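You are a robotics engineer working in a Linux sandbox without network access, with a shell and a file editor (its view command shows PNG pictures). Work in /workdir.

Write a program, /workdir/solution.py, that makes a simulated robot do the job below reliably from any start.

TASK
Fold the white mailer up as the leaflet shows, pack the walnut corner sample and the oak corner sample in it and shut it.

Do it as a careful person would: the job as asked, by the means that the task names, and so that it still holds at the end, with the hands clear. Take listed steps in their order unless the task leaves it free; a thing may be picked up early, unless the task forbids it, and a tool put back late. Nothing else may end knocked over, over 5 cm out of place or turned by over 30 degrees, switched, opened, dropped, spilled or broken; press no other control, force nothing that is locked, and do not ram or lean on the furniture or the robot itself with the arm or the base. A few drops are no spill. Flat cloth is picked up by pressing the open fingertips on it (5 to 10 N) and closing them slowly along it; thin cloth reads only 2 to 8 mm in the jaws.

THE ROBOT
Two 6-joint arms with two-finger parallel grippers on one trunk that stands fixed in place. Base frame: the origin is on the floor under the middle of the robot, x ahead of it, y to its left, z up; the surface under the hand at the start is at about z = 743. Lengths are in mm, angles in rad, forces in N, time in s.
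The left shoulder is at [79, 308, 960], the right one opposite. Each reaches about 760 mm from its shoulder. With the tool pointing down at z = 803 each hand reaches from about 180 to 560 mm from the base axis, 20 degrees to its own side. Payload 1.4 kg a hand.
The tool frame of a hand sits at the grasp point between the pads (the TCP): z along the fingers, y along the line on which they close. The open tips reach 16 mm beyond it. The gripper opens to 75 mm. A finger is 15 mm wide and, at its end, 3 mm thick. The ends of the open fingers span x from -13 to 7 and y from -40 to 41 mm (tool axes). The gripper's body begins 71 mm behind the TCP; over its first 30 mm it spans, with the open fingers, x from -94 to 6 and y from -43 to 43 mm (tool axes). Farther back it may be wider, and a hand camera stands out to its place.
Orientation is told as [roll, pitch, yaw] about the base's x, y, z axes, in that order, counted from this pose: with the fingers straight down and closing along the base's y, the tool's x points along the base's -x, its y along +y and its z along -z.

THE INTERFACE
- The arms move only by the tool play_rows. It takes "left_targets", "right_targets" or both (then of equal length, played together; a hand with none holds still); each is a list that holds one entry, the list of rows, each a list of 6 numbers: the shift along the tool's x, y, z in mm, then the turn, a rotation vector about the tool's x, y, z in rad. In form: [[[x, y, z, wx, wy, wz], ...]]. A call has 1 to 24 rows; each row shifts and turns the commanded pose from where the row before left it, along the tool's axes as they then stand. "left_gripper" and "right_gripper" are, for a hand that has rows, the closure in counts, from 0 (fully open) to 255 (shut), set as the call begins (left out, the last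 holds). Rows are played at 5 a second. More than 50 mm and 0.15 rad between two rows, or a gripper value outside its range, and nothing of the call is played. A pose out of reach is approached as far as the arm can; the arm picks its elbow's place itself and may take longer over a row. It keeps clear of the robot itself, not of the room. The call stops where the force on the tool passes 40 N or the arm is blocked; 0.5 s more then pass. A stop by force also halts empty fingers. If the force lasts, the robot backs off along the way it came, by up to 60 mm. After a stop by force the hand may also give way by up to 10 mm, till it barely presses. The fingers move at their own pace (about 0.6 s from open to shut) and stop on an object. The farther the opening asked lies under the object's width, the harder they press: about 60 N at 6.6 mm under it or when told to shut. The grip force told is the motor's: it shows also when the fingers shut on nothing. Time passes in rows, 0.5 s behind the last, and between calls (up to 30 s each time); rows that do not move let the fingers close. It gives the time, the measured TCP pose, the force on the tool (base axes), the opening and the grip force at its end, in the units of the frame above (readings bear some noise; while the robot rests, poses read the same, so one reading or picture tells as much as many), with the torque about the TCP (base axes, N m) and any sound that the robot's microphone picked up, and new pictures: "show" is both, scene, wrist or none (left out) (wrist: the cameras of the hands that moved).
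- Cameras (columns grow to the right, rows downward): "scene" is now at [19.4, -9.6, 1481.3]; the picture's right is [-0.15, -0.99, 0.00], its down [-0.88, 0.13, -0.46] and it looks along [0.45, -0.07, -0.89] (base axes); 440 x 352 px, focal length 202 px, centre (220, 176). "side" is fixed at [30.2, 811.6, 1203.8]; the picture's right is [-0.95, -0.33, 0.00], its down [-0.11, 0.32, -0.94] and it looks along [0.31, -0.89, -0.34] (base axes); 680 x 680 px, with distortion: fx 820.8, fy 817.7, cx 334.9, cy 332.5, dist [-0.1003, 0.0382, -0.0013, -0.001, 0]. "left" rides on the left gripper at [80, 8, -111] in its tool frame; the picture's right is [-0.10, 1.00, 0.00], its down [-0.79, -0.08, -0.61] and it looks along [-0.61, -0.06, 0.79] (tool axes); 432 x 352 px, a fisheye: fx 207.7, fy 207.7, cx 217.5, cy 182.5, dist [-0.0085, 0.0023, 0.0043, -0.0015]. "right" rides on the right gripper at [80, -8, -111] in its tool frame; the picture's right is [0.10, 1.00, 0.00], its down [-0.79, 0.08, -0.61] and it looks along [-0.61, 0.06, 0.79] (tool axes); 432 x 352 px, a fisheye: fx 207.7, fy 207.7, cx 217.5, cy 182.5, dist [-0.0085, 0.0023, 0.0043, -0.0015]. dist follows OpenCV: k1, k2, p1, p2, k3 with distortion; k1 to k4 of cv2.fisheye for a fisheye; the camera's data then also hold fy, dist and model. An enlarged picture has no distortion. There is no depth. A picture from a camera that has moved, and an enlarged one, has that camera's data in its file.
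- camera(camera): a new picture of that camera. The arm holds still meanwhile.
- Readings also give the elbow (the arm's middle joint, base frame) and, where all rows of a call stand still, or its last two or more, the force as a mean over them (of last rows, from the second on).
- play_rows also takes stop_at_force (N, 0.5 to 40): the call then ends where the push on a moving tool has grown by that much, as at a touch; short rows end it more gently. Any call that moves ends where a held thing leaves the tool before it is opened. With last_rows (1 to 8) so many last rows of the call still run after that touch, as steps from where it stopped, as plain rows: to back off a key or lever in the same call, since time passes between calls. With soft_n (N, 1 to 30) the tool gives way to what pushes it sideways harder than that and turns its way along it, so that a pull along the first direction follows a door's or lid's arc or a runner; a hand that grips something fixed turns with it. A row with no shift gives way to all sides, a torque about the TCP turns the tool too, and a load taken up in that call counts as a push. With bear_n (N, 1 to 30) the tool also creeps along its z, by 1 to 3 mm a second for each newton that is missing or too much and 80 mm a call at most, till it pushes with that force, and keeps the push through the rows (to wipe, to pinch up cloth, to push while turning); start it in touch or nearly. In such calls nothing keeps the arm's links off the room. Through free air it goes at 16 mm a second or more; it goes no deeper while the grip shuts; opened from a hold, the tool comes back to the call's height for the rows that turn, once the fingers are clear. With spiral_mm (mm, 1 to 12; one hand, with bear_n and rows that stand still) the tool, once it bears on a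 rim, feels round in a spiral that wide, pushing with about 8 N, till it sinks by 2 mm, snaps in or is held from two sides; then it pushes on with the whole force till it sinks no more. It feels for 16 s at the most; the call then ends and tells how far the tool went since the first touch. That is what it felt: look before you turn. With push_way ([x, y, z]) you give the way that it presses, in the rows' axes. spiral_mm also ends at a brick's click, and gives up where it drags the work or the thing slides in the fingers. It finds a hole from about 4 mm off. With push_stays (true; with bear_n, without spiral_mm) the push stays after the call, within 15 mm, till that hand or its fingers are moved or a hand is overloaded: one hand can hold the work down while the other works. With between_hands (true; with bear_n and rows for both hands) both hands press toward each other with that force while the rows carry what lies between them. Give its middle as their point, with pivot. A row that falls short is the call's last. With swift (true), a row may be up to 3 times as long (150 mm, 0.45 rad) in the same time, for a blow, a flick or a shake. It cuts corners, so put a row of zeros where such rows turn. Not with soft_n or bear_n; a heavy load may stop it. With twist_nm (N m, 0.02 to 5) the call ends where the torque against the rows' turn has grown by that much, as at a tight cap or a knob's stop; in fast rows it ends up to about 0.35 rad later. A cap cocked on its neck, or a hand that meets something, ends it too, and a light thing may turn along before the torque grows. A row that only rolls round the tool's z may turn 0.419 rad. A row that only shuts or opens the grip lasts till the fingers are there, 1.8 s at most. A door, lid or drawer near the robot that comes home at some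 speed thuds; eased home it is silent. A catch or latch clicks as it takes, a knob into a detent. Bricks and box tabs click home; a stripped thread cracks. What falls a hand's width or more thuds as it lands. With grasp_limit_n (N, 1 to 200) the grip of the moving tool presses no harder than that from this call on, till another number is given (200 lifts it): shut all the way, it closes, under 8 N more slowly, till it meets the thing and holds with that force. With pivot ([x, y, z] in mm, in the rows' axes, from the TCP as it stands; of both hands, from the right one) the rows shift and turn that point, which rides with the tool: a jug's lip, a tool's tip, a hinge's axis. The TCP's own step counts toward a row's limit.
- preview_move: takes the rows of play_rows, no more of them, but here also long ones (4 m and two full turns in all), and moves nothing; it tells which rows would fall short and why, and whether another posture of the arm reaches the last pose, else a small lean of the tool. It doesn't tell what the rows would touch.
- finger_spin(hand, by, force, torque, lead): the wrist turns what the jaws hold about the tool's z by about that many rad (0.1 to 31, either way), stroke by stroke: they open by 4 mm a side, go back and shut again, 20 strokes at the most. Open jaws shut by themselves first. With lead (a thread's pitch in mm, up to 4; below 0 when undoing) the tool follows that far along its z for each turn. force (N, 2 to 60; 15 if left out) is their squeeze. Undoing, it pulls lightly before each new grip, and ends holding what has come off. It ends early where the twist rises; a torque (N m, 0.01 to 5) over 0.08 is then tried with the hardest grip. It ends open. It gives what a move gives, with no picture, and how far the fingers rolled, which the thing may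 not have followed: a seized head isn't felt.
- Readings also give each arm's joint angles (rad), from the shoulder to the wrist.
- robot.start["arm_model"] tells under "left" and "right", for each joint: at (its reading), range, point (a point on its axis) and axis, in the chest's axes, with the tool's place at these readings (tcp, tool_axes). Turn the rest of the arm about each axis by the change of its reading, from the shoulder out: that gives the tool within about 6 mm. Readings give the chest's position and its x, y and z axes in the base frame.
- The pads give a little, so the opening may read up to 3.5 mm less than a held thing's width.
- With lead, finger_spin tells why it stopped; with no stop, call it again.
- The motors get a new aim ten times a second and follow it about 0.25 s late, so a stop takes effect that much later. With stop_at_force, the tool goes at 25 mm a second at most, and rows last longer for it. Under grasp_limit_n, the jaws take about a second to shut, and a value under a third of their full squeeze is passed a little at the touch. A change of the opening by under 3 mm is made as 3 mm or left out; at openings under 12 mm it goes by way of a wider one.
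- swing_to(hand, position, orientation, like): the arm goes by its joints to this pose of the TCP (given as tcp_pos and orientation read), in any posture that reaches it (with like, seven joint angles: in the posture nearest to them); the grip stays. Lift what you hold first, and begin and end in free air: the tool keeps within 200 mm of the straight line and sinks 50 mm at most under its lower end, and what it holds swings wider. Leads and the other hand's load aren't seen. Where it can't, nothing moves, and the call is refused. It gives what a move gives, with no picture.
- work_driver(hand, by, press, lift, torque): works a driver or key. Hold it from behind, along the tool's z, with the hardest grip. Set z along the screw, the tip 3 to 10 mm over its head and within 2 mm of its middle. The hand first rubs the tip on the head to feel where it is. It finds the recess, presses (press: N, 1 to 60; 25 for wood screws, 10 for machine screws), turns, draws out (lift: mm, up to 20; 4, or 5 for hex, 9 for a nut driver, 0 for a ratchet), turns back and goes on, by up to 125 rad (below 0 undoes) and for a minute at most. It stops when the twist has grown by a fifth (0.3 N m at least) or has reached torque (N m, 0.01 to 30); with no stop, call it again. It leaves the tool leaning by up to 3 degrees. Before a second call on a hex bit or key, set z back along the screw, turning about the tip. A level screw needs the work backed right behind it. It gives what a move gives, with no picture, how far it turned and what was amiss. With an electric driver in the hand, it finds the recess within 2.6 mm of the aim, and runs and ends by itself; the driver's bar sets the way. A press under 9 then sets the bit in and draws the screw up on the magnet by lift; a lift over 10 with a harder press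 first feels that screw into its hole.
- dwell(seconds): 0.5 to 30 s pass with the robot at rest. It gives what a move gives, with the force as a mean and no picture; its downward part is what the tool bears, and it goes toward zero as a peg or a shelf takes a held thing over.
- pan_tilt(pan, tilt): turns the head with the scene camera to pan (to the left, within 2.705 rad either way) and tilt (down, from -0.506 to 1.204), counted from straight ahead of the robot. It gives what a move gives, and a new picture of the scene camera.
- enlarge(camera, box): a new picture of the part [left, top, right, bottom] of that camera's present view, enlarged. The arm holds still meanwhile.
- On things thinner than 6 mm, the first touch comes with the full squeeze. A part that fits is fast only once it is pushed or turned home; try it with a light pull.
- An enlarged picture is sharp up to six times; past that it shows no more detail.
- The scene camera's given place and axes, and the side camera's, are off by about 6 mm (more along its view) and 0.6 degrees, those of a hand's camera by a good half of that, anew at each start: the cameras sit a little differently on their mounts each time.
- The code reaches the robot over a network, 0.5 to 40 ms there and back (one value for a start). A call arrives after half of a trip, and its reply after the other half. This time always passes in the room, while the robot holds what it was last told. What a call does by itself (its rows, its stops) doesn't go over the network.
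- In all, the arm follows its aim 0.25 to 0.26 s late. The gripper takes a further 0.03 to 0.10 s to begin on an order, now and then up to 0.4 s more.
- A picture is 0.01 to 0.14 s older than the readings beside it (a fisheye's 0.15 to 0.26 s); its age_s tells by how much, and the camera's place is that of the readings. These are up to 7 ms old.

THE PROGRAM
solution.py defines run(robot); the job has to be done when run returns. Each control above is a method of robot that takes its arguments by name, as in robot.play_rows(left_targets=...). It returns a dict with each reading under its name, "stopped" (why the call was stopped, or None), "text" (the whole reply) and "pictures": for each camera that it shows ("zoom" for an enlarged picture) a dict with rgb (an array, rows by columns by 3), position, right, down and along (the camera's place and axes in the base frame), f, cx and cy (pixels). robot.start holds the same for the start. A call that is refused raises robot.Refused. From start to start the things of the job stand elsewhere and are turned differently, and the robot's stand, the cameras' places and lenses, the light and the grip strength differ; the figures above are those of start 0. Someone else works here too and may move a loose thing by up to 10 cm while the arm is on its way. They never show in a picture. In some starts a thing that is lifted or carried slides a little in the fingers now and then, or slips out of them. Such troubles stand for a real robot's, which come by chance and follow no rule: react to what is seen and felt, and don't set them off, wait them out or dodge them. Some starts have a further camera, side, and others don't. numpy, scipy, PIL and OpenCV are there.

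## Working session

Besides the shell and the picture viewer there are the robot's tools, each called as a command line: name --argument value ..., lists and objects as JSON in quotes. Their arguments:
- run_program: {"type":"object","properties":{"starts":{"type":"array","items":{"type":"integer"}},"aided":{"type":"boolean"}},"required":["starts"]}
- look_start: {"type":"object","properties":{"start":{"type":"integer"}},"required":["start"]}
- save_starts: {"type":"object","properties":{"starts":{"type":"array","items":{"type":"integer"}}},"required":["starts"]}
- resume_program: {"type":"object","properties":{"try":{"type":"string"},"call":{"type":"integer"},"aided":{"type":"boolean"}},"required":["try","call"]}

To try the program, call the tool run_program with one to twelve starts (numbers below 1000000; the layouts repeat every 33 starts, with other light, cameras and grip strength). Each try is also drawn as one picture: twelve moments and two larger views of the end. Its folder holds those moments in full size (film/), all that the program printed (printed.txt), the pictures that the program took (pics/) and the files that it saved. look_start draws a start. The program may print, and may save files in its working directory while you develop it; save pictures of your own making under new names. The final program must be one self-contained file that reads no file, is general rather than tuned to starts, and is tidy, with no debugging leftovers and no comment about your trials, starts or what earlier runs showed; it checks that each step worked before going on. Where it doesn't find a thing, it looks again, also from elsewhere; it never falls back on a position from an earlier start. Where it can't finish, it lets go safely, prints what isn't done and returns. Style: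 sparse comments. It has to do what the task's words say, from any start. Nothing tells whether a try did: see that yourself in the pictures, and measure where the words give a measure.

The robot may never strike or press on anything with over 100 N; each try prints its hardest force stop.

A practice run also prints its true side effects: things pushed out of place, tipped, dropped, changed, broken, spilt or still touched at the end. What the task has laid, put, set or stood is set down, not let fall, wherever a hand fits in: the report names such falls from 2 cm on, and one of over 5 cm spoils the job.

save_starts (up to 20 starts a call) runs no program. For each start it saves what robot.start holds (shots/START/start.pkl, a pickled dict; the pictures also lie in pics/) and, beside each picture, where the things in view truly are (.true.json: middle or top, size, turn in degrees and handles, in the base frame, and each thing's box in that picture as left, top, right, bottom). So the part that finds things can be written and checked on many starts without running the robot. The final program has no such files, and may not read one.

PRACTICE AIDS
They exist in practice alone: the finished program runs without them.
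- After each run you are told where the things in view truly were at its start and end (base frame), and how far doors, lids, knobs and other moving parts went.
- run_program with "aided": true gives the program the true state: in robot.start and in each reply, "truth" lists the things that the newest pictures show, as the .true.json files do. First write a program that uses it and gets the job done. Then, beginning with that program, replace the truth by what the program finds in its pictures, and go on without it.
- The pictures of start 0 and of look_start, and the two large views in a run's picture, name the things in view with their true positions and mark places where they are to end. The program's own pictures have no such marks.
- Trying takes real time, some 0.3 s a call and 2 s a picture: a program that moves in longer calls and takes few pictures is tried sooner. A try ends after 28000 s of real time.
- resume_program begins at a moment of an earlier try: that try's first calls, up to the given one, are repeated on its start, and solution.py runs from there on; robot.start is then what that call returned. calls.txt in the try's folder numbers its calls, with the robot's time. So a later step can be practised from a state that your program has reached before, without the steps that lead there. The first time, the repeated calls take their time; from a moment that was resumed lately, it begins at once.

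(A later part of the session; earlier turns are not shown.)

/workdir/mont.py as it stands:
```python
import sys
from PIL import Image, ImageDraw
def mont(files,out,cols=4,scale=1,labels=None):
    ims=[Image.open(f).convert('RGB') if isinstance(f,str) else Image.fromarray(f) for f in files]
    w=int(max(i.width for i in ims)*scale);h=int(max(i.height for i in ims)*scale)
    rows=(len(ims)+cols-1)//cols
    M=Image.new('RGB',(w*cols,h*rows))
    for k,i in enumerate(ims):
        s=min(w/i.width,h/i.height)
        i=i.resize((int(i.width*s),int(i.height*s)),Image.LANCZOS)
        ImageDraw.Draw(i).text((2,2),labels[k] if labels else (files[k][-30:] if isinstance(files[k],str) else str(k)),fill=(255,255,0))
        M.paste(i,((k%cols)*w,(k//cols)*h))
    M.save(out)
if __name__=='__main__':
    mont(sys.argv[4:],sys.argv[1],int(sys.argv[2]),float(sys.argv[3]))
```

```bash
cd /workdir && cat src/f_cell.py src/d_shape.py
```

```text
ROUND = np.array([unit(vec(*v)) for v in itertools.product((-1, 0, 1), repeat=3) if any(v)])
SAMPLE_TOP = np.array([(x, y, 20.) for x in range(-40, 41, 8) for y in range(-40, 41, 8) if min(x, y) < -15])


def rectangle(low, high):
    return np.array([(low[0], low[1], 0), (high[0], low[1], 0), (high[0], high[1], 0), (low[0], high[1], 0)], float)


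def apart(a, b):
    return np.linalg.norm(apply(a, SAMPLE_OUTLINE) - apply(b, SAMPLE_OUTLINE), axis=1).max()


class Bench(Hands):
    """The arms together with what the cameras have found."""

    def __init__(self, robot):
        super().__init__(robot)
        self.scene = robot.start['pictures']['scene']
        self.head_error = np.eye(4)
        self.whites = {}
        self.box = self.home = self.taken = None
        self.angles = {name: 0. for name in PANELS if name != 'base'}
        self.locked = set()
        self.plan = Plan()
        self.off_board = self.off_stand = self.off_fence = None
        self.fixtures = np.zeros((1, 3))
        self.samples, self.slots_filled = [], []
        self.middle_y = 0.

    @property
    def head(self):
        return camera_frame(self.scene) @ self.head_error

    def balanced(self, camera, pic):
        white = self.whites.setdefault(camera, white_of(pic['rgb']))
        return {**pic, 'rgb': np.float32(pic['rgb'] * (WHITE / white))}

    def overview(self):
        self.scene = self.balanced('scene', self.robot.camera(camera='scene')['pictures']['scene'])
        return self.scene

    def close_up(self, points, margin=8):
        uv = to_pixels(self.scene, apply(inverse(self.head), points))
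        h, w = self.scene['rgb'].shape[:2]
        middle = (uv.min(0) + uv.max(0)) / 2
        size = vec(w, h) * np.clip(((np.ptp(uv, axis=0) + 2 * margin) / (w, h)).max(), 1 / 6, 1)
        corner = np.clip(middle - size / 2, 0, vec(w, h) - size)
        reply = self.robot.enlarge(camera='scene', box=[int(round(v)) for v in (*corner, *(corner + size))])
        return self.balanced('scene', reply['pictures']['zoom'])

    def hand_view(self, hand):
        arm = self.arms[hand]
        pic = self.send({hand: [arm.command] * 3}, show='wrist')['pictures'][hand]
        if arm.mount is None:
            arm.mount = inverse(arm.raw) @ camera_frame(pic)
        return self.balanced(hand, pic)

    def hidden(self, pic, margin=8):
        """What the robot covers in a picture of the head camera."""
        mask, view = np.zeros(pic['rgb'].shape[:2], np.uint8), inverse(self.head)
        slab = np.array(list(itertools.product((0, SLAB[1][0]), (SLAB[0][1], SLAB[1][1]), (SLAB[1][2],), (0,))))
        for part in [slab] + [part for arm in self.arms.values() for part in arm.parts()]:
            points = apply(view, part[:, :3])[:, None] + (part[:, 3] + margin)[:, None, None] * ROUND
            cv2.fillConvexPoly(mask, cv2.convexHull(np.int32(np.round(to_pixels(pic, points.reshape(-1, 3))))), 1)
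        return mask > 0

    def cluttered(self, pic, camera):
        """Where a picture shows other ground than the bare mat."""
        rays = to_rays(pic, np.stack(np.indices(pic['rgb'].shape[:2])[::-1], -1)) @ camera[:3, :3].T
        ground = camera[:3, 3] + rays * (self.table - camera[2, 3]) / np.minimum(rays[..., 2:], -0.05)
        return (self.plan.read(self.off_stand, ground) < 10) | (self.plan.read(self.off_board, ground) > -8)

    def locked_creases(self):
        sides = [name for name in self.angles if name.split()[0] in self.locked and 'wing' not in name]
        return sides + ['front', 'back'] * (len(self.locked) == 2)

    def head_fit(self, pose, margin, fixed):
        pic = self.close_up(card_points(pose, self.angles), margin)
        return Fit(pic, self.head, self.hidden(pic, 10) | self.cluttered(pic, self.head), pose, self.angles, fixed)

    def check_place(self):
        """While no hand holds it, someone else may move the mailer."""
        if not any(arm.push.any() for arm in self.arms.values()):
            fit = self.head_fit(self.box, 15, self.angles)
            shift = fit.shift()
            if np.abs(shift).max() > 10 and fit.agreement(shift) > fit.agreement(0 * shift) + 0.2:
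                LOG('MOVED', shift, fit.agreement(shift), fit.agreement(0 * shift))
                raise Trouble('the mailer was moved')

    def look(self):
        """Finds the mailer's place and the angles of its creases with the head camera."""
        pose = self.box
        for attempt, margin in enumerate((6, 35, 6, 70, 6)):
            if attempt == 3:
                self.withdraw()
            found, angles, agreement = self.head_fit(pose, margin, self.locked_creases()).solve()
            if agreement > 0.5:
                if margin < 10 and span(pose, found) < 25:
                    self.box = found
                    self.angles.update({name: angle * (abs(angle) > 2.5) for name, angle in angles.items()})
                    return
                pose = found
        raise Trouble('the mailer does not look as it should')

    def look_from_side(self):
        """From above, a lid that is ajar has the outline of a shut one."""
        arm = self.arms['left']
        arm.point = TIP
        self.travel('left', self.box @ frame(tool_axes(90, 65, 90), (0, 265, 195)), opening=0)
        whole = self.hand_view('left')
        pic = self.balanced('left', self.robot.enlarge(camera='left', box=[108, 0, 324, 176])['pictures']['zoom'])
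        camera = arm.camera @ inverse(camera_frame(whole)) @ camera_frame(pic)
        fixed = [name for name in self.angles if name not in ('lid', 'tuck')]
        self.angles.update(Fit(pic, camera, self.cluttered(pic, camera), self.box, self.angles, fixed).solve()[1])

    def withdraw(self):
        self.load = NO_LOAD
        for hand, arm in self.arms.items():
            if span(arm.goal, self.rest_pose(hand)) > 40:
                with suppress(Trouble):
                    low = apply(arm.pose, TIP)[2] < self.table + 22
                    self.move({}, pushes={hand: NO_PUSH}, openings={hand: arm.opening + 12 if low else 75})
                    self.move({hand: shifted(backed(arm.goal, 18), 6 * EZ)}, 60)
                    self.open(hand, 75)
                    self.move({hand: shifted(backed(arm.goal, 50), 10 * EZ)}, 80)
        for hand in 3 * list(SIDE):
            with suppress(Trouble):
                self.rest(hand)

    def rest_pose(self, hand):
        s, off = SIDE[hand], self.middle_y * SIDE[hand]
        x, y = (np.interp(off, (-80, 120), ends) for ends in ((260, 235), (385, 530)))
        return frame(tool_axes(25 * s, 12, 180 + 25 * s), (x, s * y, 985))

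    def rest(self, *hands, ahead=0):
        for hand in hands or SIDE:
            T = shifted(self.rest_pose(hand), ahead * vec(1, -SIDE[hand], -0.3))
            if span(self.arms[hand].goal, T) > 5:
                self.arms[hand].point = TIP
                self.travel(hand, T)

    def obstacles(self):
        things = [self.fixtures] + [apply(pose, SAMPLE_TOP) for pose in self.samples]
        if self.box is not None:
            things.append(card_points(self.box, self.angles))
        return np.concatenate(things)

    def turn_head(self, pan):
        self.take(self.robot.pan_tilt(pan=pan, tilt=1.05))
        self.robot.dwell(seconds=0.5)

    def find_blank(self):
        """Finds the flat blank with the head camera; this also levels that camera and gives the board's height."""
        for pan in (0., 0.3, -0.3):
            self.turn_head(pan)
            pose, share = match_blank(self.overview(), self.head, self.table)
            if share < 0.5:
                continue
            view, good = fit_rim([self.close_up(apply(pose, RIM))], inverse(self.head) @ pose, (16, 10, 5, 3))
            if good < 120:
                continue
            pose = self.head @ view
            parts = (RIM[:, 0] > 125, (RIM[:, 0] < 125) & (RIM[:, 1] > 0), (RIM[:, 0] < 125) & (RIM[:, 1] < 0))
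            view, good = fit_rim([self.close_up(apply(pose, RIM[part]), 4) for part in parts], view, (5, 3, 3))
            pose = self.head @ view
            self.box = flat_pose(*pose[:3, 3], heading_of(pose))
            self.head_error = inverse(camera_frame(self.scene)) @ self.box @ inverse(view)
            self.table = self.box[2, 3] - HALF
            LOG('blank', self.box[:3, 3], heading_of(self.box), share, good)
            return
        raise Trouble('the flat mailer was not found')

    def blank_cover(self, pose):
        return self.plan.filled([apply(pose, panel[3]) for panel in PANELS.values()])

    def survey(self):
        """Finds the board, and the leaflet's stand that leans back on it."""
        plan, pic, blank = self.plan, self.scene, self.blank_cover(self.box)
        seen = plan.laid(~self.hidden(pic, 15), pic, self.head, self.table) > 0.9
        green = plan.laid(greenness(cv2.GaussianBlur(pic['rgb'], (0, 0), 1)), pic, self.head, self.table) > 0.09
        green = cv2.morphologyEx(np.uint8(seen & green), cv2.MORPH_OPEN, np.ones((5, 5)))
        labels = cv2.connectedComponents(cv2.dilate(green | blank, np.ones((7, 7))))[1]
        board = (labels == np.median(labels[blank > 0])) & (green > 0)
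        rim = plan.places[board & (plan.distance(board) > -6) & (plan.distance(~seen | blank) > 15)]
        turns = [turn(EZ * rad(a))[:2, :2] for a in range(-45, 45)]
        R = max(turns, key=lambda R: sum(np.sum(np.bincount(np.int32(v / 7 + 300)) ** 2) for v in (rim @ R).T))
        places = plan.places[board] @ R
        half = np.ptp(places, axis=0) / 2
        pose = flat_pose(*R @ (places.min(0) + half), self.table, heading_of(R))
        self.off_board = plan.distance(plan.filled([apply(pose, rectangle(-half, half))]))
        rest = seen & (green == 0) & (self.off_board < -15) & (plan.distance(blank) > 15)
        rest &= plan.laid(woodness(pic['rgb']), pic, self.head, self.table) < 0.12
        disc = cv2.getStructuringElement(cv2.MORPH_ELLIPSE, (11, 11))
        stand = plan.places[cv2.morphologyEx(np.uint8(rest), cv2.MORPH_OPEN, disc) > 0]
        fence = [(half[0] + 40, y, z) for y in np.arange(-half[1], half[1], 15) for z in range(0, 400, 15)]
        fence += [(half[0] - 175 + x, s * (half[1] + 70), z)
                  for x in range(5, 175, 15) for z in range(0, 2 * x, 15) for s in (1, -1)]
        beside = [apply(pose, rectangle((half[0] - 175, s * (half[1] + 70)), (900, s * 1500))) for s in (1, -1)]
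        self.off_fence = plan.distance(plan.filled(beside))
        outlines = []
        if len(stand):
            stand = apply(inverse(pose), np.c_[stand, np.full(len(stand), self.table)])
            ends = np.r_[stand[:, 1], np.sign(stand[:, 1].mean()) * half[1]]
            low, high = (np.percentile(stand[:, 0], 0.5) - 3, ends.min()), (half[0], ends.max())
            fence += [(low[0] + z / 2, y, z) for y in np.arange(high[1], low[1], -10) for z in range(0, 280, 10)]
            outlines = [apply(pose, rectangle(low, high))]
        self.off_stand, self.fixtures = plan.distance(plan.filled(outlines)), apply(pose, fence)

    def find_samples(self):
        """Finds both samples with the head camera, and with the hands' cameras where the arms hide them."""
        views = ((None, 0), ('right', 0), ('left', 0), ('right', 100), ('left', 100), (None, 0))
        found = self.samples = []
        for locate, (hand, ahead) in itertools.product((self.lying_near, self.standing_near), views):
            if hand:
                self.rest(hand, ahead=ahead)
            pic = self.hand_view(hand) if hand else self.overview()
            camera = self.arms[hand].camera if hand else self.head
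            evidence = self.plan.laid(wood_evidence(pic['rgb']), pic, camera, self.table + 12)
            evidence[self.off_board > 0] = -0.5
            tried = []
            for _ in range(3):
                known = self.plan.filled([apply(pose, SAMPLE_OUTLINE) for pose in found + tried])
                pose, score = self.plan.match(np.where(self.plan.distance(known) < 8, -1, evidence),
                                              [SAMPLE_OUTLINE], 15, 15, self.table)
                if score < 0.33:
                    break
                tried.append(pose)
                pose = locate(pic if hand else self.close_up(apply(pose, 1.8 * SAMPLE_OUTLINE)), camera, pose)
                if pose is not None and all(apart(pose, other) > 40 for other in found):
                    found.append(pose)
                if len(found) == 2:
                    return
        raise Trouble('a sample was not found')

    def wood_near(self, pic, camera, pose, radius):
        plan = Plan(apply(pose, SAMPLE_OUTLINE.mean(0)), (radius, radius), 3.)
        return plan, plan.laid(wood_evidence(pic['rgb']), pic, camera, pose[2, 3] + 12)

    def lying_near(self, pic, camera, pose, radius=20):
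        plan, evidence = self.wood_near(pic, camera, pose, radius + 72)
        pose, score = plan.match(evidence, [SAMPLE_OUTLINE], 12, 10, 0)
        pose, share, _ = fit_sample(pic, camera, shifted(pose, self.ground(pose) * EZ))
        LOG('sample', pose[:3, 3], heading_of(pose), score, share)
        return pose if score > 0.5 and share > 0.65 else None

    def standing_near(self, pic, camera, pose):
        """A sample that slipped out of the jaws may have landed on its edge."""
        plan, evidence = self.wood_near(pic, camera, pose, 60)
        weights = 1e-6 + (evidence > 0) * (self.plan.read(self.off_board, plan.places) < 0)
        ray = vec(*np.average(plan.places.reshape(-1, 2), 0, weights.ravel()), self.table + 12) - camera[:3, 3]
        x, y, _ = camera[:3, 3] + ray * (1 + 16 / ray[2])
        fits = [fit_sample(pic, camera, flat_pose(x, y, self.ground(pose), heading), ON_EDGE)
                for heading in range(0, 360, 30)]
        pose, share, _ = max(fits, key=lambda fit: fit[2])
        LOG('standing', pose[:3, 3], heading_of(pose), share, _)
        return pose if share > 0.8 else None

    def ground(self, sample_pose):
        frames, middle = panel_frames(self.box, self.angles), apply(inverse(self.box), sample_pose[None, :3, 3])
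        on_card = any(frames[name][2, 2] > 0.99 and inside(panel[3], middle)[0] for name, panel in PANELS.items())
        return self.table + 2 * HALF * on_card

    def calibration_poses(self, hand):
        s, things = SIDE[hand], cKDTree(self.fixtures)
        middle = apply(self.box, (40, 0, 0))
        middle[0] = np.clip(middle[0], 350, 430)
        way = deg(np.arctan2(middle[1] - 300 * s, middle[0] - 60))
        for dx, dy, z, roll, lean, toward in (
                (0, 120, 130, 0, 0, 0), (20, 140, 70, 85, 25, 90), (40, 40, 90, 70, 30, -90),
                (0, -60, 70, 60, 35, 180), (60, -20, 130, 0, 25, 180), (-40, -40, 70, 0, 0, 0),
                (-50, 20, 80, -60, 30, -90), (20, 0, 110, -85, 35, 150), (-20, 110, 70, -70, 10, 0),
                (50, 90, 80, -10, 30, 110)):
            T = frame(tool_axes(way + s * roll, lean, way + s * toward), middle + vec(dx, s * dy, z))
            nearer = (shifted(T, d * unit(vec(330, 200 * s, T[2, 3]) - T[:3, 3])) for d in range(0, 200, 10))
            free = (P for P in nearer if self.room(hand, P, 0) > 8 and not self.crowding(hand, [P], 0, things))
            yield from itertools.islice(free, 1)

    def calibrate(self, hand):
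        arm, views = self.arms[hand], []
        for T in list(self.calibration_poses(hand)):
            self.travel(hand, T, opening=0)
            pic = self.hand_view(hand)
            view, good = fit_rim([pic], inverse(arm.camera) @ self.box, (30, 25, 15, 8, 4, 3)[2 * bool(views):])
            if good > 60:
                views.append((arm.links, self.box @ inverse(view)))
                if len(views) in (1, 3):
                    arm.calibrate(views)
        misses = arm.calibrate(views) if views else np.zeros(0)
        LOG('cal', hand, misses, arm.errors)
        self.rest(hand)
        return (misses < 3.5).sum() >= 6


def card_evidence(rgb, unknown):
    """How much each pixel looks like the card's white face, and how much like one of its brown cut edges."""
    rgb = cv2.GaussianBlur(rgb, (0, 0), 0.8)
    brown = (rgb[..., 0] - rgb[..., 2]) / (rgb[..., 0] + rgb[..., 2] + 100)
    line = np.clip(cv2.morphologyEx(brown, cv2.MORPH_TOPHAT, np.ones((9, 9))) / 0.06 - 0.3, 0, 1.5)
    tint = np.maximum(greenness(rgb) / 0.085, cv2.morphologyEx(woodness(rgb), cv2.MORPH_OPEN, np.ones((5, 5))) / 0.15)
    face = np.minimum(np.clip(3 - 3 * tint, -1, 1), np.clip(rgb.max(-1) / (0.1 * WHITE) - 3, 0.3, 1) * ~unknown)
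    return face, (line - 0.2) * ~unknown


def cut_edges(outline):
    ends = np.stack([outline, np.roll(outline, -1, 0)], 1)
    normals = np.array([np.cross(EZ, unit(b - a)) for a, b in ends])
    cut = ~np.any([inside(panel[3], ends.mean(1) + 0.5 * normals) for panel in PANELS.values()], 0)
    return ends[cut], normals[cut]


CUT_EDGES = {name: cut_edges(panel[3]) for name, panel in PANELS.items()}
EDGE_INDEX = np.array([list(PANELS).index(name) for name in EDGE_PANEL])


def drawn(pic, frames):
    """The mailer as a camera would see it: 1 for its faces, 2 for its cut edges."""
    def nearness(name):
        return name != 'base', -np.linalg.norm(apply(frames[name], PANELS[name][3].mean(0)))

    image = np.zeros(pic['rgb'].shape[:2], np.uint8)
    for name in sorted(PANELS, key=nearness):
        T, outline, (ends, normals) = frames[name], PANELS[name][3], CUT_EDGES[name]
        eye = -T[:3, 3] @ T[:3, :3]
        facing = normals @ unit(eye - outline[0]) > 0.55
        points = np.r_[outline + np.sign(eye[2]) * HALF * EZ, ends[facing].reshape(-1, 3)]
        uv = np.int32(16 * to_pixels(pic, apply(T, points)))
        cv2.fillPoly(image, [uv[:len(outline)]], 1, shift=4)
        cv2.polylines(image, uv[len(outline):].reshape(-1, 2, 2), False, 2, shift=4)
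    return image


class Fit:
    """Fits the partly folded mailer to a picture; x holds the changes of its place, heading and loose creases."""

    def __init__(self, pic, camera, unknown, pose, angles, fixed):
        self.pic, self.view, self.pose, self.angles = pic, inverse(camera), pose, angles
        self.face, self.line = card_evidence(pic['rgb'], unknown)
        self.wide_line = self.line + 2 * cv2.GaussianBlur(self.line, (0, 0), 2)
        self.names = [name for name in angles if name not in fixed and 'top' not in name]
        self.stiffness = vec(0.2, 0.2, 0.4, *(2 if angles[name] == 0 else 0.2 for name in self.names))
        ranges = [vec(-1.5 if PANELS[name][0] == 'base' else -25, 91 if name == 'lid' else 140) - angles[name]
                  for name in self.names]
        self.limits = np.array([(-500, 500)] * 3 + ranges).T

    def state(self, x):
        bent = {name: self.angles[name] + by for name, by in zip(self.names, x[3:])}
        return self.pose @ flat_pose(x[0], x[1], 0, x[2]), {**self.angles, **bent}

    def frames(self, x):
        pose, angles = self.state(x)
        return panel_frames(self.view @ pose, angles)

    def score(self, x):
        image, strain = drawn(self.pic, self.frames(x)), np.log1p((x * self.stiffness) ** 2).sum()
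        return self.face[image > 0].sum() + 2 * self.wide_line[image > 1].sum() - 12 * strain

    def edges(self, x, offset=0.):
        frames = self.frames(x)
        T = np.array([frames[name] for name in PANELS])[EDGE_INDEX]
        return to_pixels(self.pic, np.einsum('nij,nj->ni', T[:, :3, :3], EDGE_POINT + offset) + T[:, :3, 3])

    def matches(self, x, reach):
        """For each edge point its normal in the picture, how far along that the edge is seen, and whether it is."""
        image, uv = drawn(self.pic, self.frames(x)), self.edges(x)
        n = (self.edges(x, np.cross(EZ, EDGE_NORMAL)) - uv)[:, ::-1] * (-1, 1)
        n /= np.linalg.norm(n, axis=1, keepdims=True) + 1e-9
        ahead, behind = (sample(np.float32(image), uv + d * n) > 0.1 for d in (4, -4))
        n[ahead] *= -1
        offsets, n1 = np.arange(-reach, reach + 0.1, 0.5), n[:, None]
        q, near = uv[:, None] + offsets[:, None] * n1, 1 - 0.3 * np.abs(offsets) / reach
        within, without, beyond = (sample(self.face, q + d * n1) for d in (-1, 1, 3))
        at_step, step = peak((within - without) * (beyond < -0.5) * near, offsets)
        at_line, line = peak(sample(self.line, q) * near, offsets)
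        is_line = (sample(cv2.dilate(np.float32(image > 1), np.ones((3, 3))), uv) > 0.9) & (line > 0.25)
        thickness = np.abs(np.sum((self.edges(x, HALF * EZ) - uv) * n, 1)) + 0.7
        seen = (is_line | (ahead != behind) & (step > 0.7)) & in_picture(self.pic, uv)
        return n, np.where(is_line, at_line, at_step - thickness), seen

    def refine(self, x, reaches=(14, 10, 6, 4, 3)):
        for reach in reaches:
            (n, misses, seen), uv = self.matches(x, reach), self.edges(x)
            slopes = np.array([np.sum((self.edges(x + way) - uv) * n, 1) for way in np.eye(len(x))]).T
            A, wanted = np.r_[slopes[seen], np.diag(self.stiffness)], np.r_[misses[seen], -x * self.stiffness]
            step = 0 * x
            for scale in np.linspace(reach, reach / 4, 6):
                weights = 1 / np.hypot(1, (A @ step - wanted) / np.r_[np.full(seen.sum(), scale), np.full(len(x), 6)])
                step = lsq_linear(A * weights[:, None], wanted * weights, self.limits - x, 'bvls').x
            x = x + np.clip(step, -12, 12)
        return x

    def variants(self, x, name):
        """One crease at quite other angles; the lid takes the tuck flap through its range with it."""
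        choices = {name: (self.angles[name], *range(0, 91 if name == 'lid' else 121, 6))}
        if name == 'lid' and 'back' not in self.names:
            choices['tuck'] = range(0, 121, 20)
        places = [3 + self.names.index(name) for name in choices]
        for angles in itertools.product(*choices.values()):
            other = x.copy()
            other[places] = vec(*angles) - [self.angles[name] for name in choices]
            if np.abs(other - x).max() > 7:
                yield other

    def search(self, x):
        x = self.refine(x)
        for name in 2 * self.names:
            x = max(x, self.refine(max(self.variants(x, name), key=self.score), (10, 5, 3)), key=self.score)
        return self.refine(x, (4, 3))

    def agreement(self, x):
        card = np.uint8(drawn(self.pic, self.frames(x)) > 0)
        border = (self.face * (2. * card - 1))[cv2.morphologyEx(card, cv2.MORPH_GRADIENT, np.ones((17, 17))) > 0]
        return border.sum() / (np.abs(border).sum() + 100)

    def shift(self):
        return climb(self.score, 0 * self.stiffness, np.eye(len(self.stiffness))[:3] * [[16], [16], [6]], 3)

    def solve(self):
        x = self.search(0 * self.stiffness)
        if self.agreement(x) < 0.8 or np.abs(x[:3]).max() > 10:
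            x = max(x, self.search(self.shift()), key=self.score)
        return *self.state(x), self.agreement(x)
```

```bash
cd /workdir && awk '/STAGE shut the lid/{f=1} f' runs/148_start114/log.txt | cut -c1-260 | head -70; ls runs/148_start122/pics | awk -F_ '$1>=855 && $1<=900' | grep png | tr '\n' ' '; cat off.py; ls runs/148_start122 | head -50 | tr '\n' ' '
```

```text
[682] STAGE shut the lid
[689] look (0,0,-0) q88
[704] look (6,-1,-3) q85 lid=11
[713] lid 10.57 -6.85 0.4
[714] lid 22.93 -3.36 1.8
[715] lid 35.29 -1.98 2.8
[716] lid 47.64 -3.05 2.1
[717] lid 60.0 -12.07 1.1
[718] lid 70 -10.74 0.3
[730] look (13,12,2) q84 Rwing=68 !Rwing=90
[733] look (-13,-2,-1) q90 lid=54 tuck=48 !Rwing=90
[733] STAGE shut the lid
[740] look (1,1,0) q85 lid=59 tuck=27 Rwing=80 !lid=52 !tuck=50 !Rwing=90
[740] RELAXED left [-3.  8.  0.] ['pinch_tuck', 'pinch', 'reach', 'travel']
[758] look (-4,4,3) q74 tuck=43 Rwing=90
[761] look (-10,-1,-0) q91 lid=-3
[761] STAGE shut the lid
[761] BACK [32.4 20. ] 4.17
[764] RELAXED left [ 3. -7.  0.] ['withdraw', 'withdraw', 'move', '<genexpr>']
[788] look (3,1,1) q85 tuck=46
[791] look (-11,-1,-1) q91
[799] look (0,0,-0) q88
[814] look (6,0,-3) q84 lid=10 Lwing=92
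[824] lid 10.2 -13.12 2.0
[825] look (4,3,-2) q82 lid=26 tuck=100 Lwing=87 !tuck=116
[826] STOPPED stopped in row 2 (right hand): the held thing left the tool; the comma [0.0, -0.1, -0.1] [-0.3, -1.3, 1.1]
[827] lid 22.65 -9.61 2.7
[828] lid 35.1 -8.15 3.4
[829] lid 47.55 -5.74 3.5
[830] lid 60.0 -10.99 3.8
[831] lid 70 -6.18 3.4
[843] look (13,2,0) q81 Lwing=68 !Lwing=89
[846] look (-12,-2,-1) q93 lid=84 tuck=82 !Lwing=89 !lid=92 !tuck=88
[847] DONE
[847] FINAL back wall=90.6@32 left lid wing=89.1@37 lid=91.5@61 tuck flap=88.1@30 right lid wing=89.6@37 wal@11 oak@11
856_left.png 857_zoom.png 859_zoom.png 863_zoom.png 877_zoom.png 879_left.png 880_zoom.png 882_zoom.png 888_zoom.png # offline bench: python3 -i / exec(open('off.py').read())
import glob,os
_src=''.join(open(f).read() for f in sorted(glob.glob('/workdir/src/[a-y]_*.py')))+open('/workdir/dev.py').read().replace("open('log.txt','w')","__import__('sys').stdout")+open('/workdir/lib0.py').read()
exec(compile(_src,'src','exec'))
class _R: start={}; Refused=Exception
b=start(_R()); b.box=flat_pose(400,0,b.box[2,3],0)
for a in b.arms.values(): a.opening=0
calls.txt ck_108.pkl ck_136.pkl ck_166.pkl ck_234.pkl ck_250.pkl ck_266.pkl ck_284.pkl ck_291.pkl ck_306.pkl ck_308.pkl ck_324.pkl ck_333.pkl ck_350.pkl ck_359.pkl ck_369.pkl ck_379.pkl ck_382.pkl ck_398.pkl ck_409.pkl ck_425.pkl ck_440.pkl ck_446.pkl ck_458.pkl ck_464.pkl ck_493.pkl ck_516.pkl ck_535.pkl ck_538.pkl ck_55.pkl ck_572.pkl ck_604.pkl ck_634.pkl ck_637.pkl ck_640.pkl ck_668.pkl ck_671.pkl ck_695.pkl ck_698.pkl ck_724.pkl ck_727.pkl ck_733.pkl ck_745.pkl ck_771.pkl ck_774.pkl ck_782.pkl ck_797.pkl ck_800.pkl ck_806.pkl ck_820.pkl 
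```

```bash
cd /workdir && cat dev.py; ls runs/148_start122/pics | awk -F_ '$1>=775 && $1<=815' | grep png | tr '\n' ' '; echo; ls runs/147_start114/pics | grep "left.png" | tr '\n' ' '
```

```text
import pickle, traceback
np.set_printoptions(suppress=True,precision=1,linewidth=200)
_LOGF=open('log.txt','w')
def LOG(*a):
    print(f'[{Spy.n}]',*[round(float(x),2) if isinstance(x,(float,np.floating)) else x for x in a],file=_LOGF,flush=True)
class Spy:
    n=0; truth={}; shots=[]
    def __init__(s,robot): s._r=robot; s.start=robot.start; s.Refused=robot.Refused; s.note(robot.start)
    def note(s,r):
        for t in r.get('truth') or []: Spy.truth[t['name'].replace('white mailer ','')]=dict(t,n=Spy.n)
    def __getattr__(s,k):
        f=getattr(s._r,k)
        def g(**a):
            Spy.n+=1; r=f(**a); s.note(r)
            if r.get('stopped'): LOG('STOPPED',r['stopped'][:70],r['left_force'],r['right_force'])
            if k=='play_rows':
                for l in r['text'].split('\n'):
                    if not l.startswith(('time','left_','right_','chest','head','stops so far','stopped in','left joints','right joints')) and l.strip(): LOG('TEXT',l[:220])
            return r
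        return g
def CHECK(b,name):
    d={k:v for k,v in b.__dict__.items() if k!='robot'}
    pickle.dump((Spy.n,d),open(f'ck_{name}.pkl','wb')); LOG('CHECKPOINT',name)
def RESUME(robot,cls,path):
    n,d=pickle.load(open('/workdir/runs/'+path,'rb')); b=cls.__new__(cls); b.__dict__.update(d); b.robot=robot; Spy.n=n; b.plan=Plan()
    for k,v in dict(astray=set(),samples=[],slots_filled=[],fixtures=np.zeros((1,3)),whites={},middle_y=0).items(): b.__dict__.setdefault(k,v)
    for h,a in list(b.arms.items()):
        x=Arm.__new__(Arm); x.__dict__.update(a); x.squeeze=0; b.arms[h]=x
    return b
def CHECK(b,name):
    d={k:v for k,v in b.__dict__.items() if k not in('robot','plan')}; d['scene']={**b.scene,'rgb':np.zeros((352,440,0))}; d['arms']={h:a.__dict__ for h,a in b.arms.items()}
    pickle.dump((Spy.n,d),open(f'ck_{name}.pkl','wb'))
    if isinstance(name,str): LOG('CHECKPOINT',name)
def SNAP(b,label,cam='side',at=(20,0,50),half=210):
    from PIL import Image, ImageDraw
    n0=Spy.n
    if cam=='side':
        if not hasattr(b,'side'): b.side=b.robot.start['pictures'].get('side')
        c=b.side
        if c is None: cam='scene'
    if cam=='side':
        d=apply(b.box,at)-c['position']; z=d@c['along']; u=c['cx']+c['f']*(d@c['right'])/z; v=c['cy']+c['f']*(d@c['down'])/z; r=half*c['f']/z
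        u=np.clip(u,r,680-r); v=np.clip(v,.8*r,680-.8*r)
        p=b.robot.enlarge(camera='side',box=[int(u-r),int(v-.8*r),int(u+r),int(v+.8*r)])['pictures']['zoom']
    elif cam=='scene': p=b.close_up(apply(b.box,np.array(at)+np.array([[-.7,-1,0],[.7,1,0]])*half*.8),0)
    elif half<100:
        pic=b.robot.camera(camera=cam)['pictures'][cam] if not hasattr(b,'w'+cam) else getattr(b,'w'+cam); setattr(b,'w'+cam,pic)
        u,v=to_pixels(pic,apply(inverse(b.arms[cam].mount),b.arms[cam].point)); r=half*1.4; u=np.clip(u,r,432-r); v=np.clip(v,.8*r,352-.8*r)
        p=b.robot.enlarge(camera=cam,box=[int(u-r),int(v-.8*r),int(u+r),int(v+.8*r)])['pictures']['zoom']
    else: p=b.robot.camera(camera=cam)['pictures'][cam]
    im=Image.fromarray(np.uint8(np.clip(p['rgb'],0,255))).resize((480,384),Image.LANCZOS); ImageDraw.Draw(im).text((3,3),f'{Spy.n} {label}',fill=(255,255,0),font_size=16,stroke_width=1,stroke_fill=(0,0,0))
    im.save(f'snap_{Spy.n:04d}.jpg',quality=88); CHECK(b,Spy.n)
    T={k:t for k,t in Spy.truth.items() if t['n']>n0}
    short=lambda k:k.replace('left ','L').replace('right ','R').replace(' wall','').replace('wall ','').replace('front ear','fe').replace('back ear','be').replace('lid wing','wing').replace(' flap','')
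    m=T.get('white mailer')
    LOG('SNAP',label) if label[0].isdigit() else LOG('SNAP',label,*([m['centre'],m['yaw']+90,'tilt',m['tilt']] if m else []),' '.join(f"{short(k)}={t['now']:.0f}" for k,t in sorted(T.items()) if 'now' in t and abs(t['now'])>.5))
def TIPS(b,h): a=b.arms[h]; I=inverse(b.box); return apply(I@a.pose,TIP),apply(I@a.goal,TIP),I[:3,:3]@a.force
def ANG(b,at=(0,0,20)):
    n0=Spy.n; b.close_up(apply(b.box,np.array(at)+np.array([[-.7,-1,0],[.7,1,0]])*60),0)
    T={k:t for k,t in Spy.truth.items() if t['n']>n0}
    short=lambda k:k.replace('left ','L').replace('right ','R').replace(' wall','').replace('wall ','').replace('front ear','fe').replace('back ear','be').replace('lid wing','wing').replace(' flap','')
    m=T.get('white mailer')
    return (f"({m['centre'][0]:.0f},{m['centre'][1]:.0f},{m['yaw']+90:.0f}) t{m['tilt']} " if m else '')+' '.join(f"{short(k)}={t['now']:.0f}" for k,t in sorted(T.items()) if 'now' in t and abs(t['now'])>.5)
NAMES={'front wall':'front','back wall':'back','lid':'lid','tuck flap':'tuck'}
for _s in SIDE: NAMES.update({f'{_s} {a}':f'{_s} {c}' for a,c in [('front ear','front ear'),('back ear','back ear'),('outer wall','outer'),('wall top','top'),('inner wall','inner'),('lid wing','wing')]})
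def TRUE(b,at=(0,0,20)):
    s=ANG(b,at)
    for k,t in Spy.truth.items():
        if k in NAMES: b.angles[NAMES[k]]=t['now']
    return s
DRY=False
HEIGHT=63.
def wrap(a): return (a+180)%360-180
779_zoom.png 780_scene.png 781_zoom.png 782_zoom.png 784_zoom.png 788_zoom.png 800_zoom.png 
000_left.png 013_left.png 016_left.png 018_left.png 021_left.png 024_left.png 026_left.png 029_left.png 031_left.png 034_left.png 037_left.png 1017_left.png 1042_left.png 1093_left.png 1123_left.png 1171_left.png 137_left.png 139_left.png 142_left.png 144_left.png 147_left.png 149_left.png 151_left.png 154_left.png 156_left.png 158_left.png 697_left.png 737_left.png 750_left.png 763_left.png 776_left.png 789_left.png 802_left.png 815_left.png 869_left.png 913_left.png 940_left.png 993_left.png 
```

```bash
cd /workdir && ls runs/148_start122/pics | grep "left.png" | sort -n | tail -8 | tr '\n' ' '; F=""; for n in 869 913 940 993 1017 1042 1093 1123 1171; do F="$F runs/147_start114/pics/$((n+1))_zoom.png"; done; ls $F; python3 mont.py /tmp/m.png 4 0.5 $F runs/148_start122/pics/857_zoom.png runs/148_start122/pics/880_zoom.png runs/148_start122/pics/856_left.png; cat lib0.py
```

```text
244_left.png 829_left.png 856_left.png 879_left.png 904_left.png 928_left.png 952_left.png 977_left.png runs/147_start114/pics/1018_zoom.png
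runs/147_start114/pics/1043_zoom.png
runs/147_start114/pics/1094_zoom.png
runs/147_start114/pics/1124_zoom.png
runs/147_start114/pics/1172_zoom.png
runs/147_start114/pics/870_zoom.png
runs/147_start114/pics/914_zoom.png
runs/147_start114/pics/941_zoom.png
runs/147_start114/pics/994_zoom.png
import sys
L,R='left','right'
def tip(b,h): a=b.arms[h]; return apply(inverse(b.box)@a.pose,a.point),b.box[:3,:3].T@a.force
def TRACK(b):
    b.overview(); T=Spy.truth; m=T['white mailer']; n=m['n']; A,B=[vec(0,0)],[m['centre'][:2]]
    for k,t in T.items():
        if k in NAMES and t['n']>=n-1: b.angles[NAMES[k]]=t['now']
    F=panel_frames(np.eye(4),b.angles)
    for k,p in (('front wall',(-66.5,0)),('back wall',(66.5,0)),('left outer wall',(0,108.2)),('right outer wall',(0,-108.2)),('lid',(129.5,0)),('left wall top',(0,171.4)),('right wall top',(0,-171.4))):
        if k in T and T[k]['n']==n: A.append(apply(F[NAMES[k]],(*p,0))[:2]); B.append(T[k]['pivot'][:2])
    A,B=np.array(A),np.array(B)
    x=least_squares(lambda x:np.r_[(apply(flat_pose(x[0],x[1],0,x[2]),np.c_[A,0*A[:,0]])[:,:2]-B).ravel(),x[2]-m['yaw']-90],[*m['centre'][:2],m['yaw']+90]).x
    T=flat_pose(x[0],x[1],0,x[2])
    if not hasattr(b,'t0'): b.t0=b.box@inverse(T)
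    b.box=b.t0@T
def why(b,h,T,op=0):
    B=b.arms[h].balls(T,op); j,m=b.arms[h].joints_for(T)
    return '%4.0f %4.0f %4.0f'%(200*m,min(99,(slab_distance(B[:,:3])-B[:,3]).min()),min(99,(B[:,2]-B[:,3]).min()-b.table))
def cloud(op):
    P=[]
    for l in np.arange(0,80,5.):
        th=np.interp(l,(0,30,75),(2.3,7.5,28)); x0=np.interp(l,(0,55),(-7,-57))
        P+=[(x,s*(op/2+y),16-l,0 if l<38 else 1) for x in np.linspace(x0,6,2+int(l/10)) for y in (0,th) for s in (1,-1)]
    P+=[(x,y,z,2) for x in np.linspace(-94,6,12) for y in np.linspace(-43,43,10) for z in (-71,-86)]
    P+=[(-44+31*np.cos(a),31*np.sin(a),z,3) for a in np.arange(0,6.28,.3) for z in np.arange(-95,-200,-10)]
    P+=[(x,0,-115,4) for x in range(-10,80,6)]+[(87+x,y,-115+z,4) for x in (-14,0,14) for y in (-22,-11,0,11,22) for z in (-14,0,14)]
    P=np.array(P,float); return P[:,:3],P[:,3].astype(int)
def card_distance(F,name,pts):
    q=apply(inverse(F[name]),pts); O=PANELS[name][3]; a=O[:,:2]; d=np.roll(a,-1,0)-a
    t=np.clip(((q[:,None,:2]-a)*d).sum(2)/(d*d).sum(1),0,1); e=np.linalg.norm(q[:,None,:2]-a-t[...,None]*d,axis=2).min(1)
    return np.hypot(np.where(inside(O,q),0,e),q[:,2])-HALF
def touch(b,h,T,op=0,box=None,lim=8,**ang):
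    F=panel_frames(b.box if box is None else box,{**b.angles,**{k.replace('_',' '):v for k,v in ang.items()}}); P,k=cloud(op); P=apply(T,P); out=[]
    B=b.arms[h].balls(T,op)[-7:]
    for n in PANELS:
        d=card_distance(F,n,P)
        out+=[f"{w}/{n}:{d[k==i].min():.0f}" for i,w in enumerate(('tip','fing','palm','neck','cam')) if d[k==i].min()<lim]
        d=(card_distance(F,n,B[:,:3])-B[:,3]).min()
        if d<lim: out.append(f'arm/{n}:{d:.0f}')
    return ' '.join(out).replace('left ','L').replace('right ','R')
def start(robot,ck='006_start22/ck_cal.pkl'):
    b=RESUME(Spy(robot),Job,ck)
    if ck.startswith('006'):
        for a in b.arms.values(): a.way,a.friction=np.zeros(6),np.array([STICTION,STICTION])
    b.load=NO_LOAD; b.home=b.home if getattr(b,'home',None) is not None else b.box if b.angles.get('right inner') else None; k=getattr(b,'locked',{})
    if isinstance(k,dict): b.locked={h for h in k if k[h]}
    for a in b.arms.values():
        if len(a.errors)==18: a.errors=np.r_[a.errors,-UNDOING@a.errors[9:12],0]
    b.angles={**{k:0. for k in PANELS if k!="base"},**b.angles}
    return b
def LOOKED(b,pic,camera,unknown,pose,found,angles,q):
    short=lambda k:k.replace('left ','L').replace('right ','R').replace('front ear','fe').replace('back ear','be')
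    fresh={NAMES[k]:t['now'] for k,t in Spy.truth.items() if k in NAMES and t['n']>=Spy.n-1}; m=Spy.truth.get('white mailer',{})
    pickle.dump(dict(pic={**pic,'rgb':np.uint8(np.clip(pic['rgb'],0,255))},camera=camera,unknown=unknown,prior=(pose,dict(b.angles)),found=(found,angles),fresh=fresh,locked=b.locked_creases(),stage=getattr(b,'stage','')),open(f'fit_{Spy.n:04d}.pkl','wb'))
    D=inverse(pose)@found
    LOG('look',f"({D[0,3]:.0f},{D[1,3]:.0f},{heading_of(D):.0f}) q{100*q:.0f}",*([f"TILT{m['tilt']}"] if m.get('tilt',0)>1 else []),*[f'{short(k)}={v:.0f}' for k,v in angles.items() if abs(v-b.angles[k])>2.5],*[f'!{short(k)}={v:.0f}' for k,v in fresh.items() if abs(v-angles[k])>6])
_init,_solve=Fit.__init__,Fit.solve
def _spy_init(f,pic,camera,unknown,*a): f.args=(pic,camera,unknown); _init(f,pic,camera,unknown,*a)
def _spy_solve(f):
    r=_solve(f)
    if hasattr(Spy,'b'): LOOKED(Spy.b,*f.args,f.pose,*r)
    return r
Fit.__init__,Fit.solve=_spy_init,_spy_solve
_check=Bench.check_place
Bench.check_place=lambda b:DRY or _check(b)
_look=Bench.look
def _spy_look(b):
    Spy.b=b
    if not DRY: _look(b); CHECK(b,Spy.n)
Bench.look=_spy_look
_side=Bench.look_from_side
def _spy_side(b):
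    Spy.b=b
    if not DRY: _side(b); CHECK(b,Spy.n)
Bench.look_from_side=_spy_side
VERBOSE=False
def SEE(b,h,label,at=(0,0,30)):
    if VERBOSE and not DRY: LOG(label,tip(b,h)[0],'to',apply(inverse(b.box)@b.arms[h].goal,b.arms[h].point),'op',b.arms[h].opening,' '.join(x for x in ANG(b,at).split() if '=' not in x or not ONLY or x.split('=')[0] in ONLY))
def HIT(b,h,T,op,label,lim=3,**ang):
    if DRY:
        s=touch(b,h,T,op,lim=lim,**ang).replace(' ear','ear')
        s=' '.join(x for x in s.split() if not x.startswith('tip') or int(x.split(':')[1])<-1)
        if s: print('   hit',label,s)
def clear(b,h,T,op,states,skip=('base',),tipl=0):
    P,k=cloud(op); P=apply(T,P[P[:,2]<=16-tipl]); B=b.arms[h].balls(T,op)[-7:]; best=(99,'')
    for st in states:
        F=panel_frames(b.box,{**b.angles,**st})
        for n in PANELS:
            if n not in skip: best=min(best,(min(card_distance(F,n,P).min(),(card_distance(F,n,B[:,:3])-B[:,3]).min()),n))
    return best
ONLY=[]
def ZOOM(b,h,p,r,label):
    if DRY: return
    from PIL import Image, ImageDraw
    pic=b.hand_view(h); u,v=to_pixels(pic,apply(inverse(b.arms[h].camera)@b.box,p)); u=np.clip(u,r,432-r); v=np.clip(v,.8*r,352-.8*r)
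    q=b.robot.enlarge(camera=h,box=[int(u-r),int(v-.8*r),int(u+r),int(v+.8*r)])['pictures']['zoom']
    im=Image.fromarray(q['rgb']).resize((480,384),Image.LANCZOS); ImageDraw.Draw(im).text((3,3),f'{Spy.n} {label}',fill=(255,255,0),font_size=16,stroke_width=1,stroke_fill=(0,0,0))
    im.save(f'snap_{Spy.n:04d}.jpg',quality=88)
def cam_pose(b,h,target,Rm,dist):
    a=b.arms[h]; M=nudge(a.mount,a.errors[12:18]); return b.at(target,Rm,M[:3,3]+dist*M[:3,2])
def RECT(b,h,p,half,label):
    if DRY: return
    from PIL import Image, ImageDraw
    pic=b.hand_view(h); V=inverse(b.arms[h].camera)@b.box; u,v=to_pixels(pic,apply(V,p)); r=max(36,1.3*half*207/apply(V,p)[2]); v=min(v,352-.8*r)
    q=b.robot.enlarge(camera=h,box=[int(u-r),int(v-.8*r),int(u+r),int(v+.8*r)])['pictures']['zoom']
    k=240/half; J,I=np.meshgrid(np.arange(480)-240,np.arange(384)-192); P=np.stack([p[0]+J/k,p[1]-I/k,p[2]+0*I],-1)
    uv=to_pixels(q,apply(inverse(camera_frame(q))@camera_frame(pic)@V,P.reshape(-1,3))).reshape(384,480,2).astype('f')
    im=Image.fromarray(cv2.remap(q['rgb'],uv,None,cv2.INTER_CUBIC)); d=ImageDraw.Draw(im)
    for y in range(int(p[1]-half),int(p[1]+half)):
        i=192-(y-p[1])*k; d.line((0,i,20 if y%2 else 40,i),fill=(255,0,0))
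        if y%2==0: d.text((42,i-6),str(y),fill=(255,0,0))
    im.save(f'snap_{Spy.n:04d}.jpg',quality=92)
def SIDES(b,h,t):
    if DRY or not VERBOSE: return
    s=ANG(b,(0,100*SIDE[h],50)); Z=b.box[:3,:3].T@b.arms[h].pose[:3,2]
    LOG(t,b.arms[h].force.round(),b.where(h),'lean %.0f'%deg(np.arctan2(-SIDE[h]*Z[1],-Z[2])),b.arms[h].opening,*[Spy.truth.get(h+' '+k,{}).get('now') for k in('outer wall','wall top','inner wall')],s[:14])
LAGS=[]
_send=Hands.send
def _spy_send(b,poses,*a,**k):
    r=_send(b,poses,*a,**k)
    if not DRY:
        st=[f.name for f in traceback.extract_stack()[-5:-1]]
        for h in poses: A=b.arms[h]; LAGS.append((Spy.n,h,st,A.aim.copy(),A.way.copy(),A.lag.copy(),A.push.copy(),A.lead.copy(),A.joints.copy(),A.force.copy(),A.opening))
        pickle.dump(LAGS,open('lags.pkl','wb'))
    return r
Hands.send=_spy_send
def STAGE(b,what): b.stage=what; LOG('STAGE',what); DRY or CHECK(b,Spy.n)
def RELAXED(b,h,T,P):
    w=deg(turn_vector((inverse(T)@P)[:3,:3]))
    if np.linalg.norm(w)>6 and getattr(RELAXED,'n',0)<Spy.n-5: RELAXED.n=Spy.n; LOG('RELAXED',h,w.round(),[f.name for f in traceback.extract_stack()[-6:-2]])
def full(robot,steps='set_up fold_up fill shut',ck=None):
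    b=start(robot,ck) if ck else Job(Spy(robot))
    try:
        for f in steps.split(): getattr(b,f)()
        LOG('DONE')
    except Trouble as e: LOG('GAVE UP',e)
    except Exception: LOG('CRASH',traceback.format_exc()[-900:])
    FINAL(b)
def FINAL(b):
    if DRY or not Spy.truth: return
    T=Spy.truth; z=T['white mailer']['centre'][2]
    LOG('FINAL',*[f"{k}={T[k].get('now')}@{T[k]['centre'][2]-z:.0f}" for k in T if k in NAMES and NAMES[k] in('lid','tuck','left wing','right wing','back')],*[f"{k[:3]}@{T[k]['centre'][2]-z:.0f}" for k in T if 'sample' in k])
def again(robot,steps):
    full(robot,steps,find_ck(robot))
def find_ck(robot):
    import glob
    for d in sorted(glob.glob('/workdir/runs/*'))[::-1]:
        try: calls=[l.split() for l in open(d+'/calls.txt')]
        except OSError: continue
        for c in calls[::-1]:
            if c[0].isdigit() and abs(float(c[1])-robot.start['time'])<.35 and glob.glob(f'{d}/ck_{c[0]}.pkl'):
                A=pickle.load(open(f'{d}/ck_{c[0]}.pkl','rb'))[1]['arms']
                if 'left_tcp_pos' not in robot.start or all(np.linalg.norm(A[h]['raw'][:3,3]-robot.start[h+'_tcp_pos'])<3 for h in SIDE): LOG('FROM',d,c[0]); return f'{d[14:]}/ck_{c[0]}.pkl'
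```

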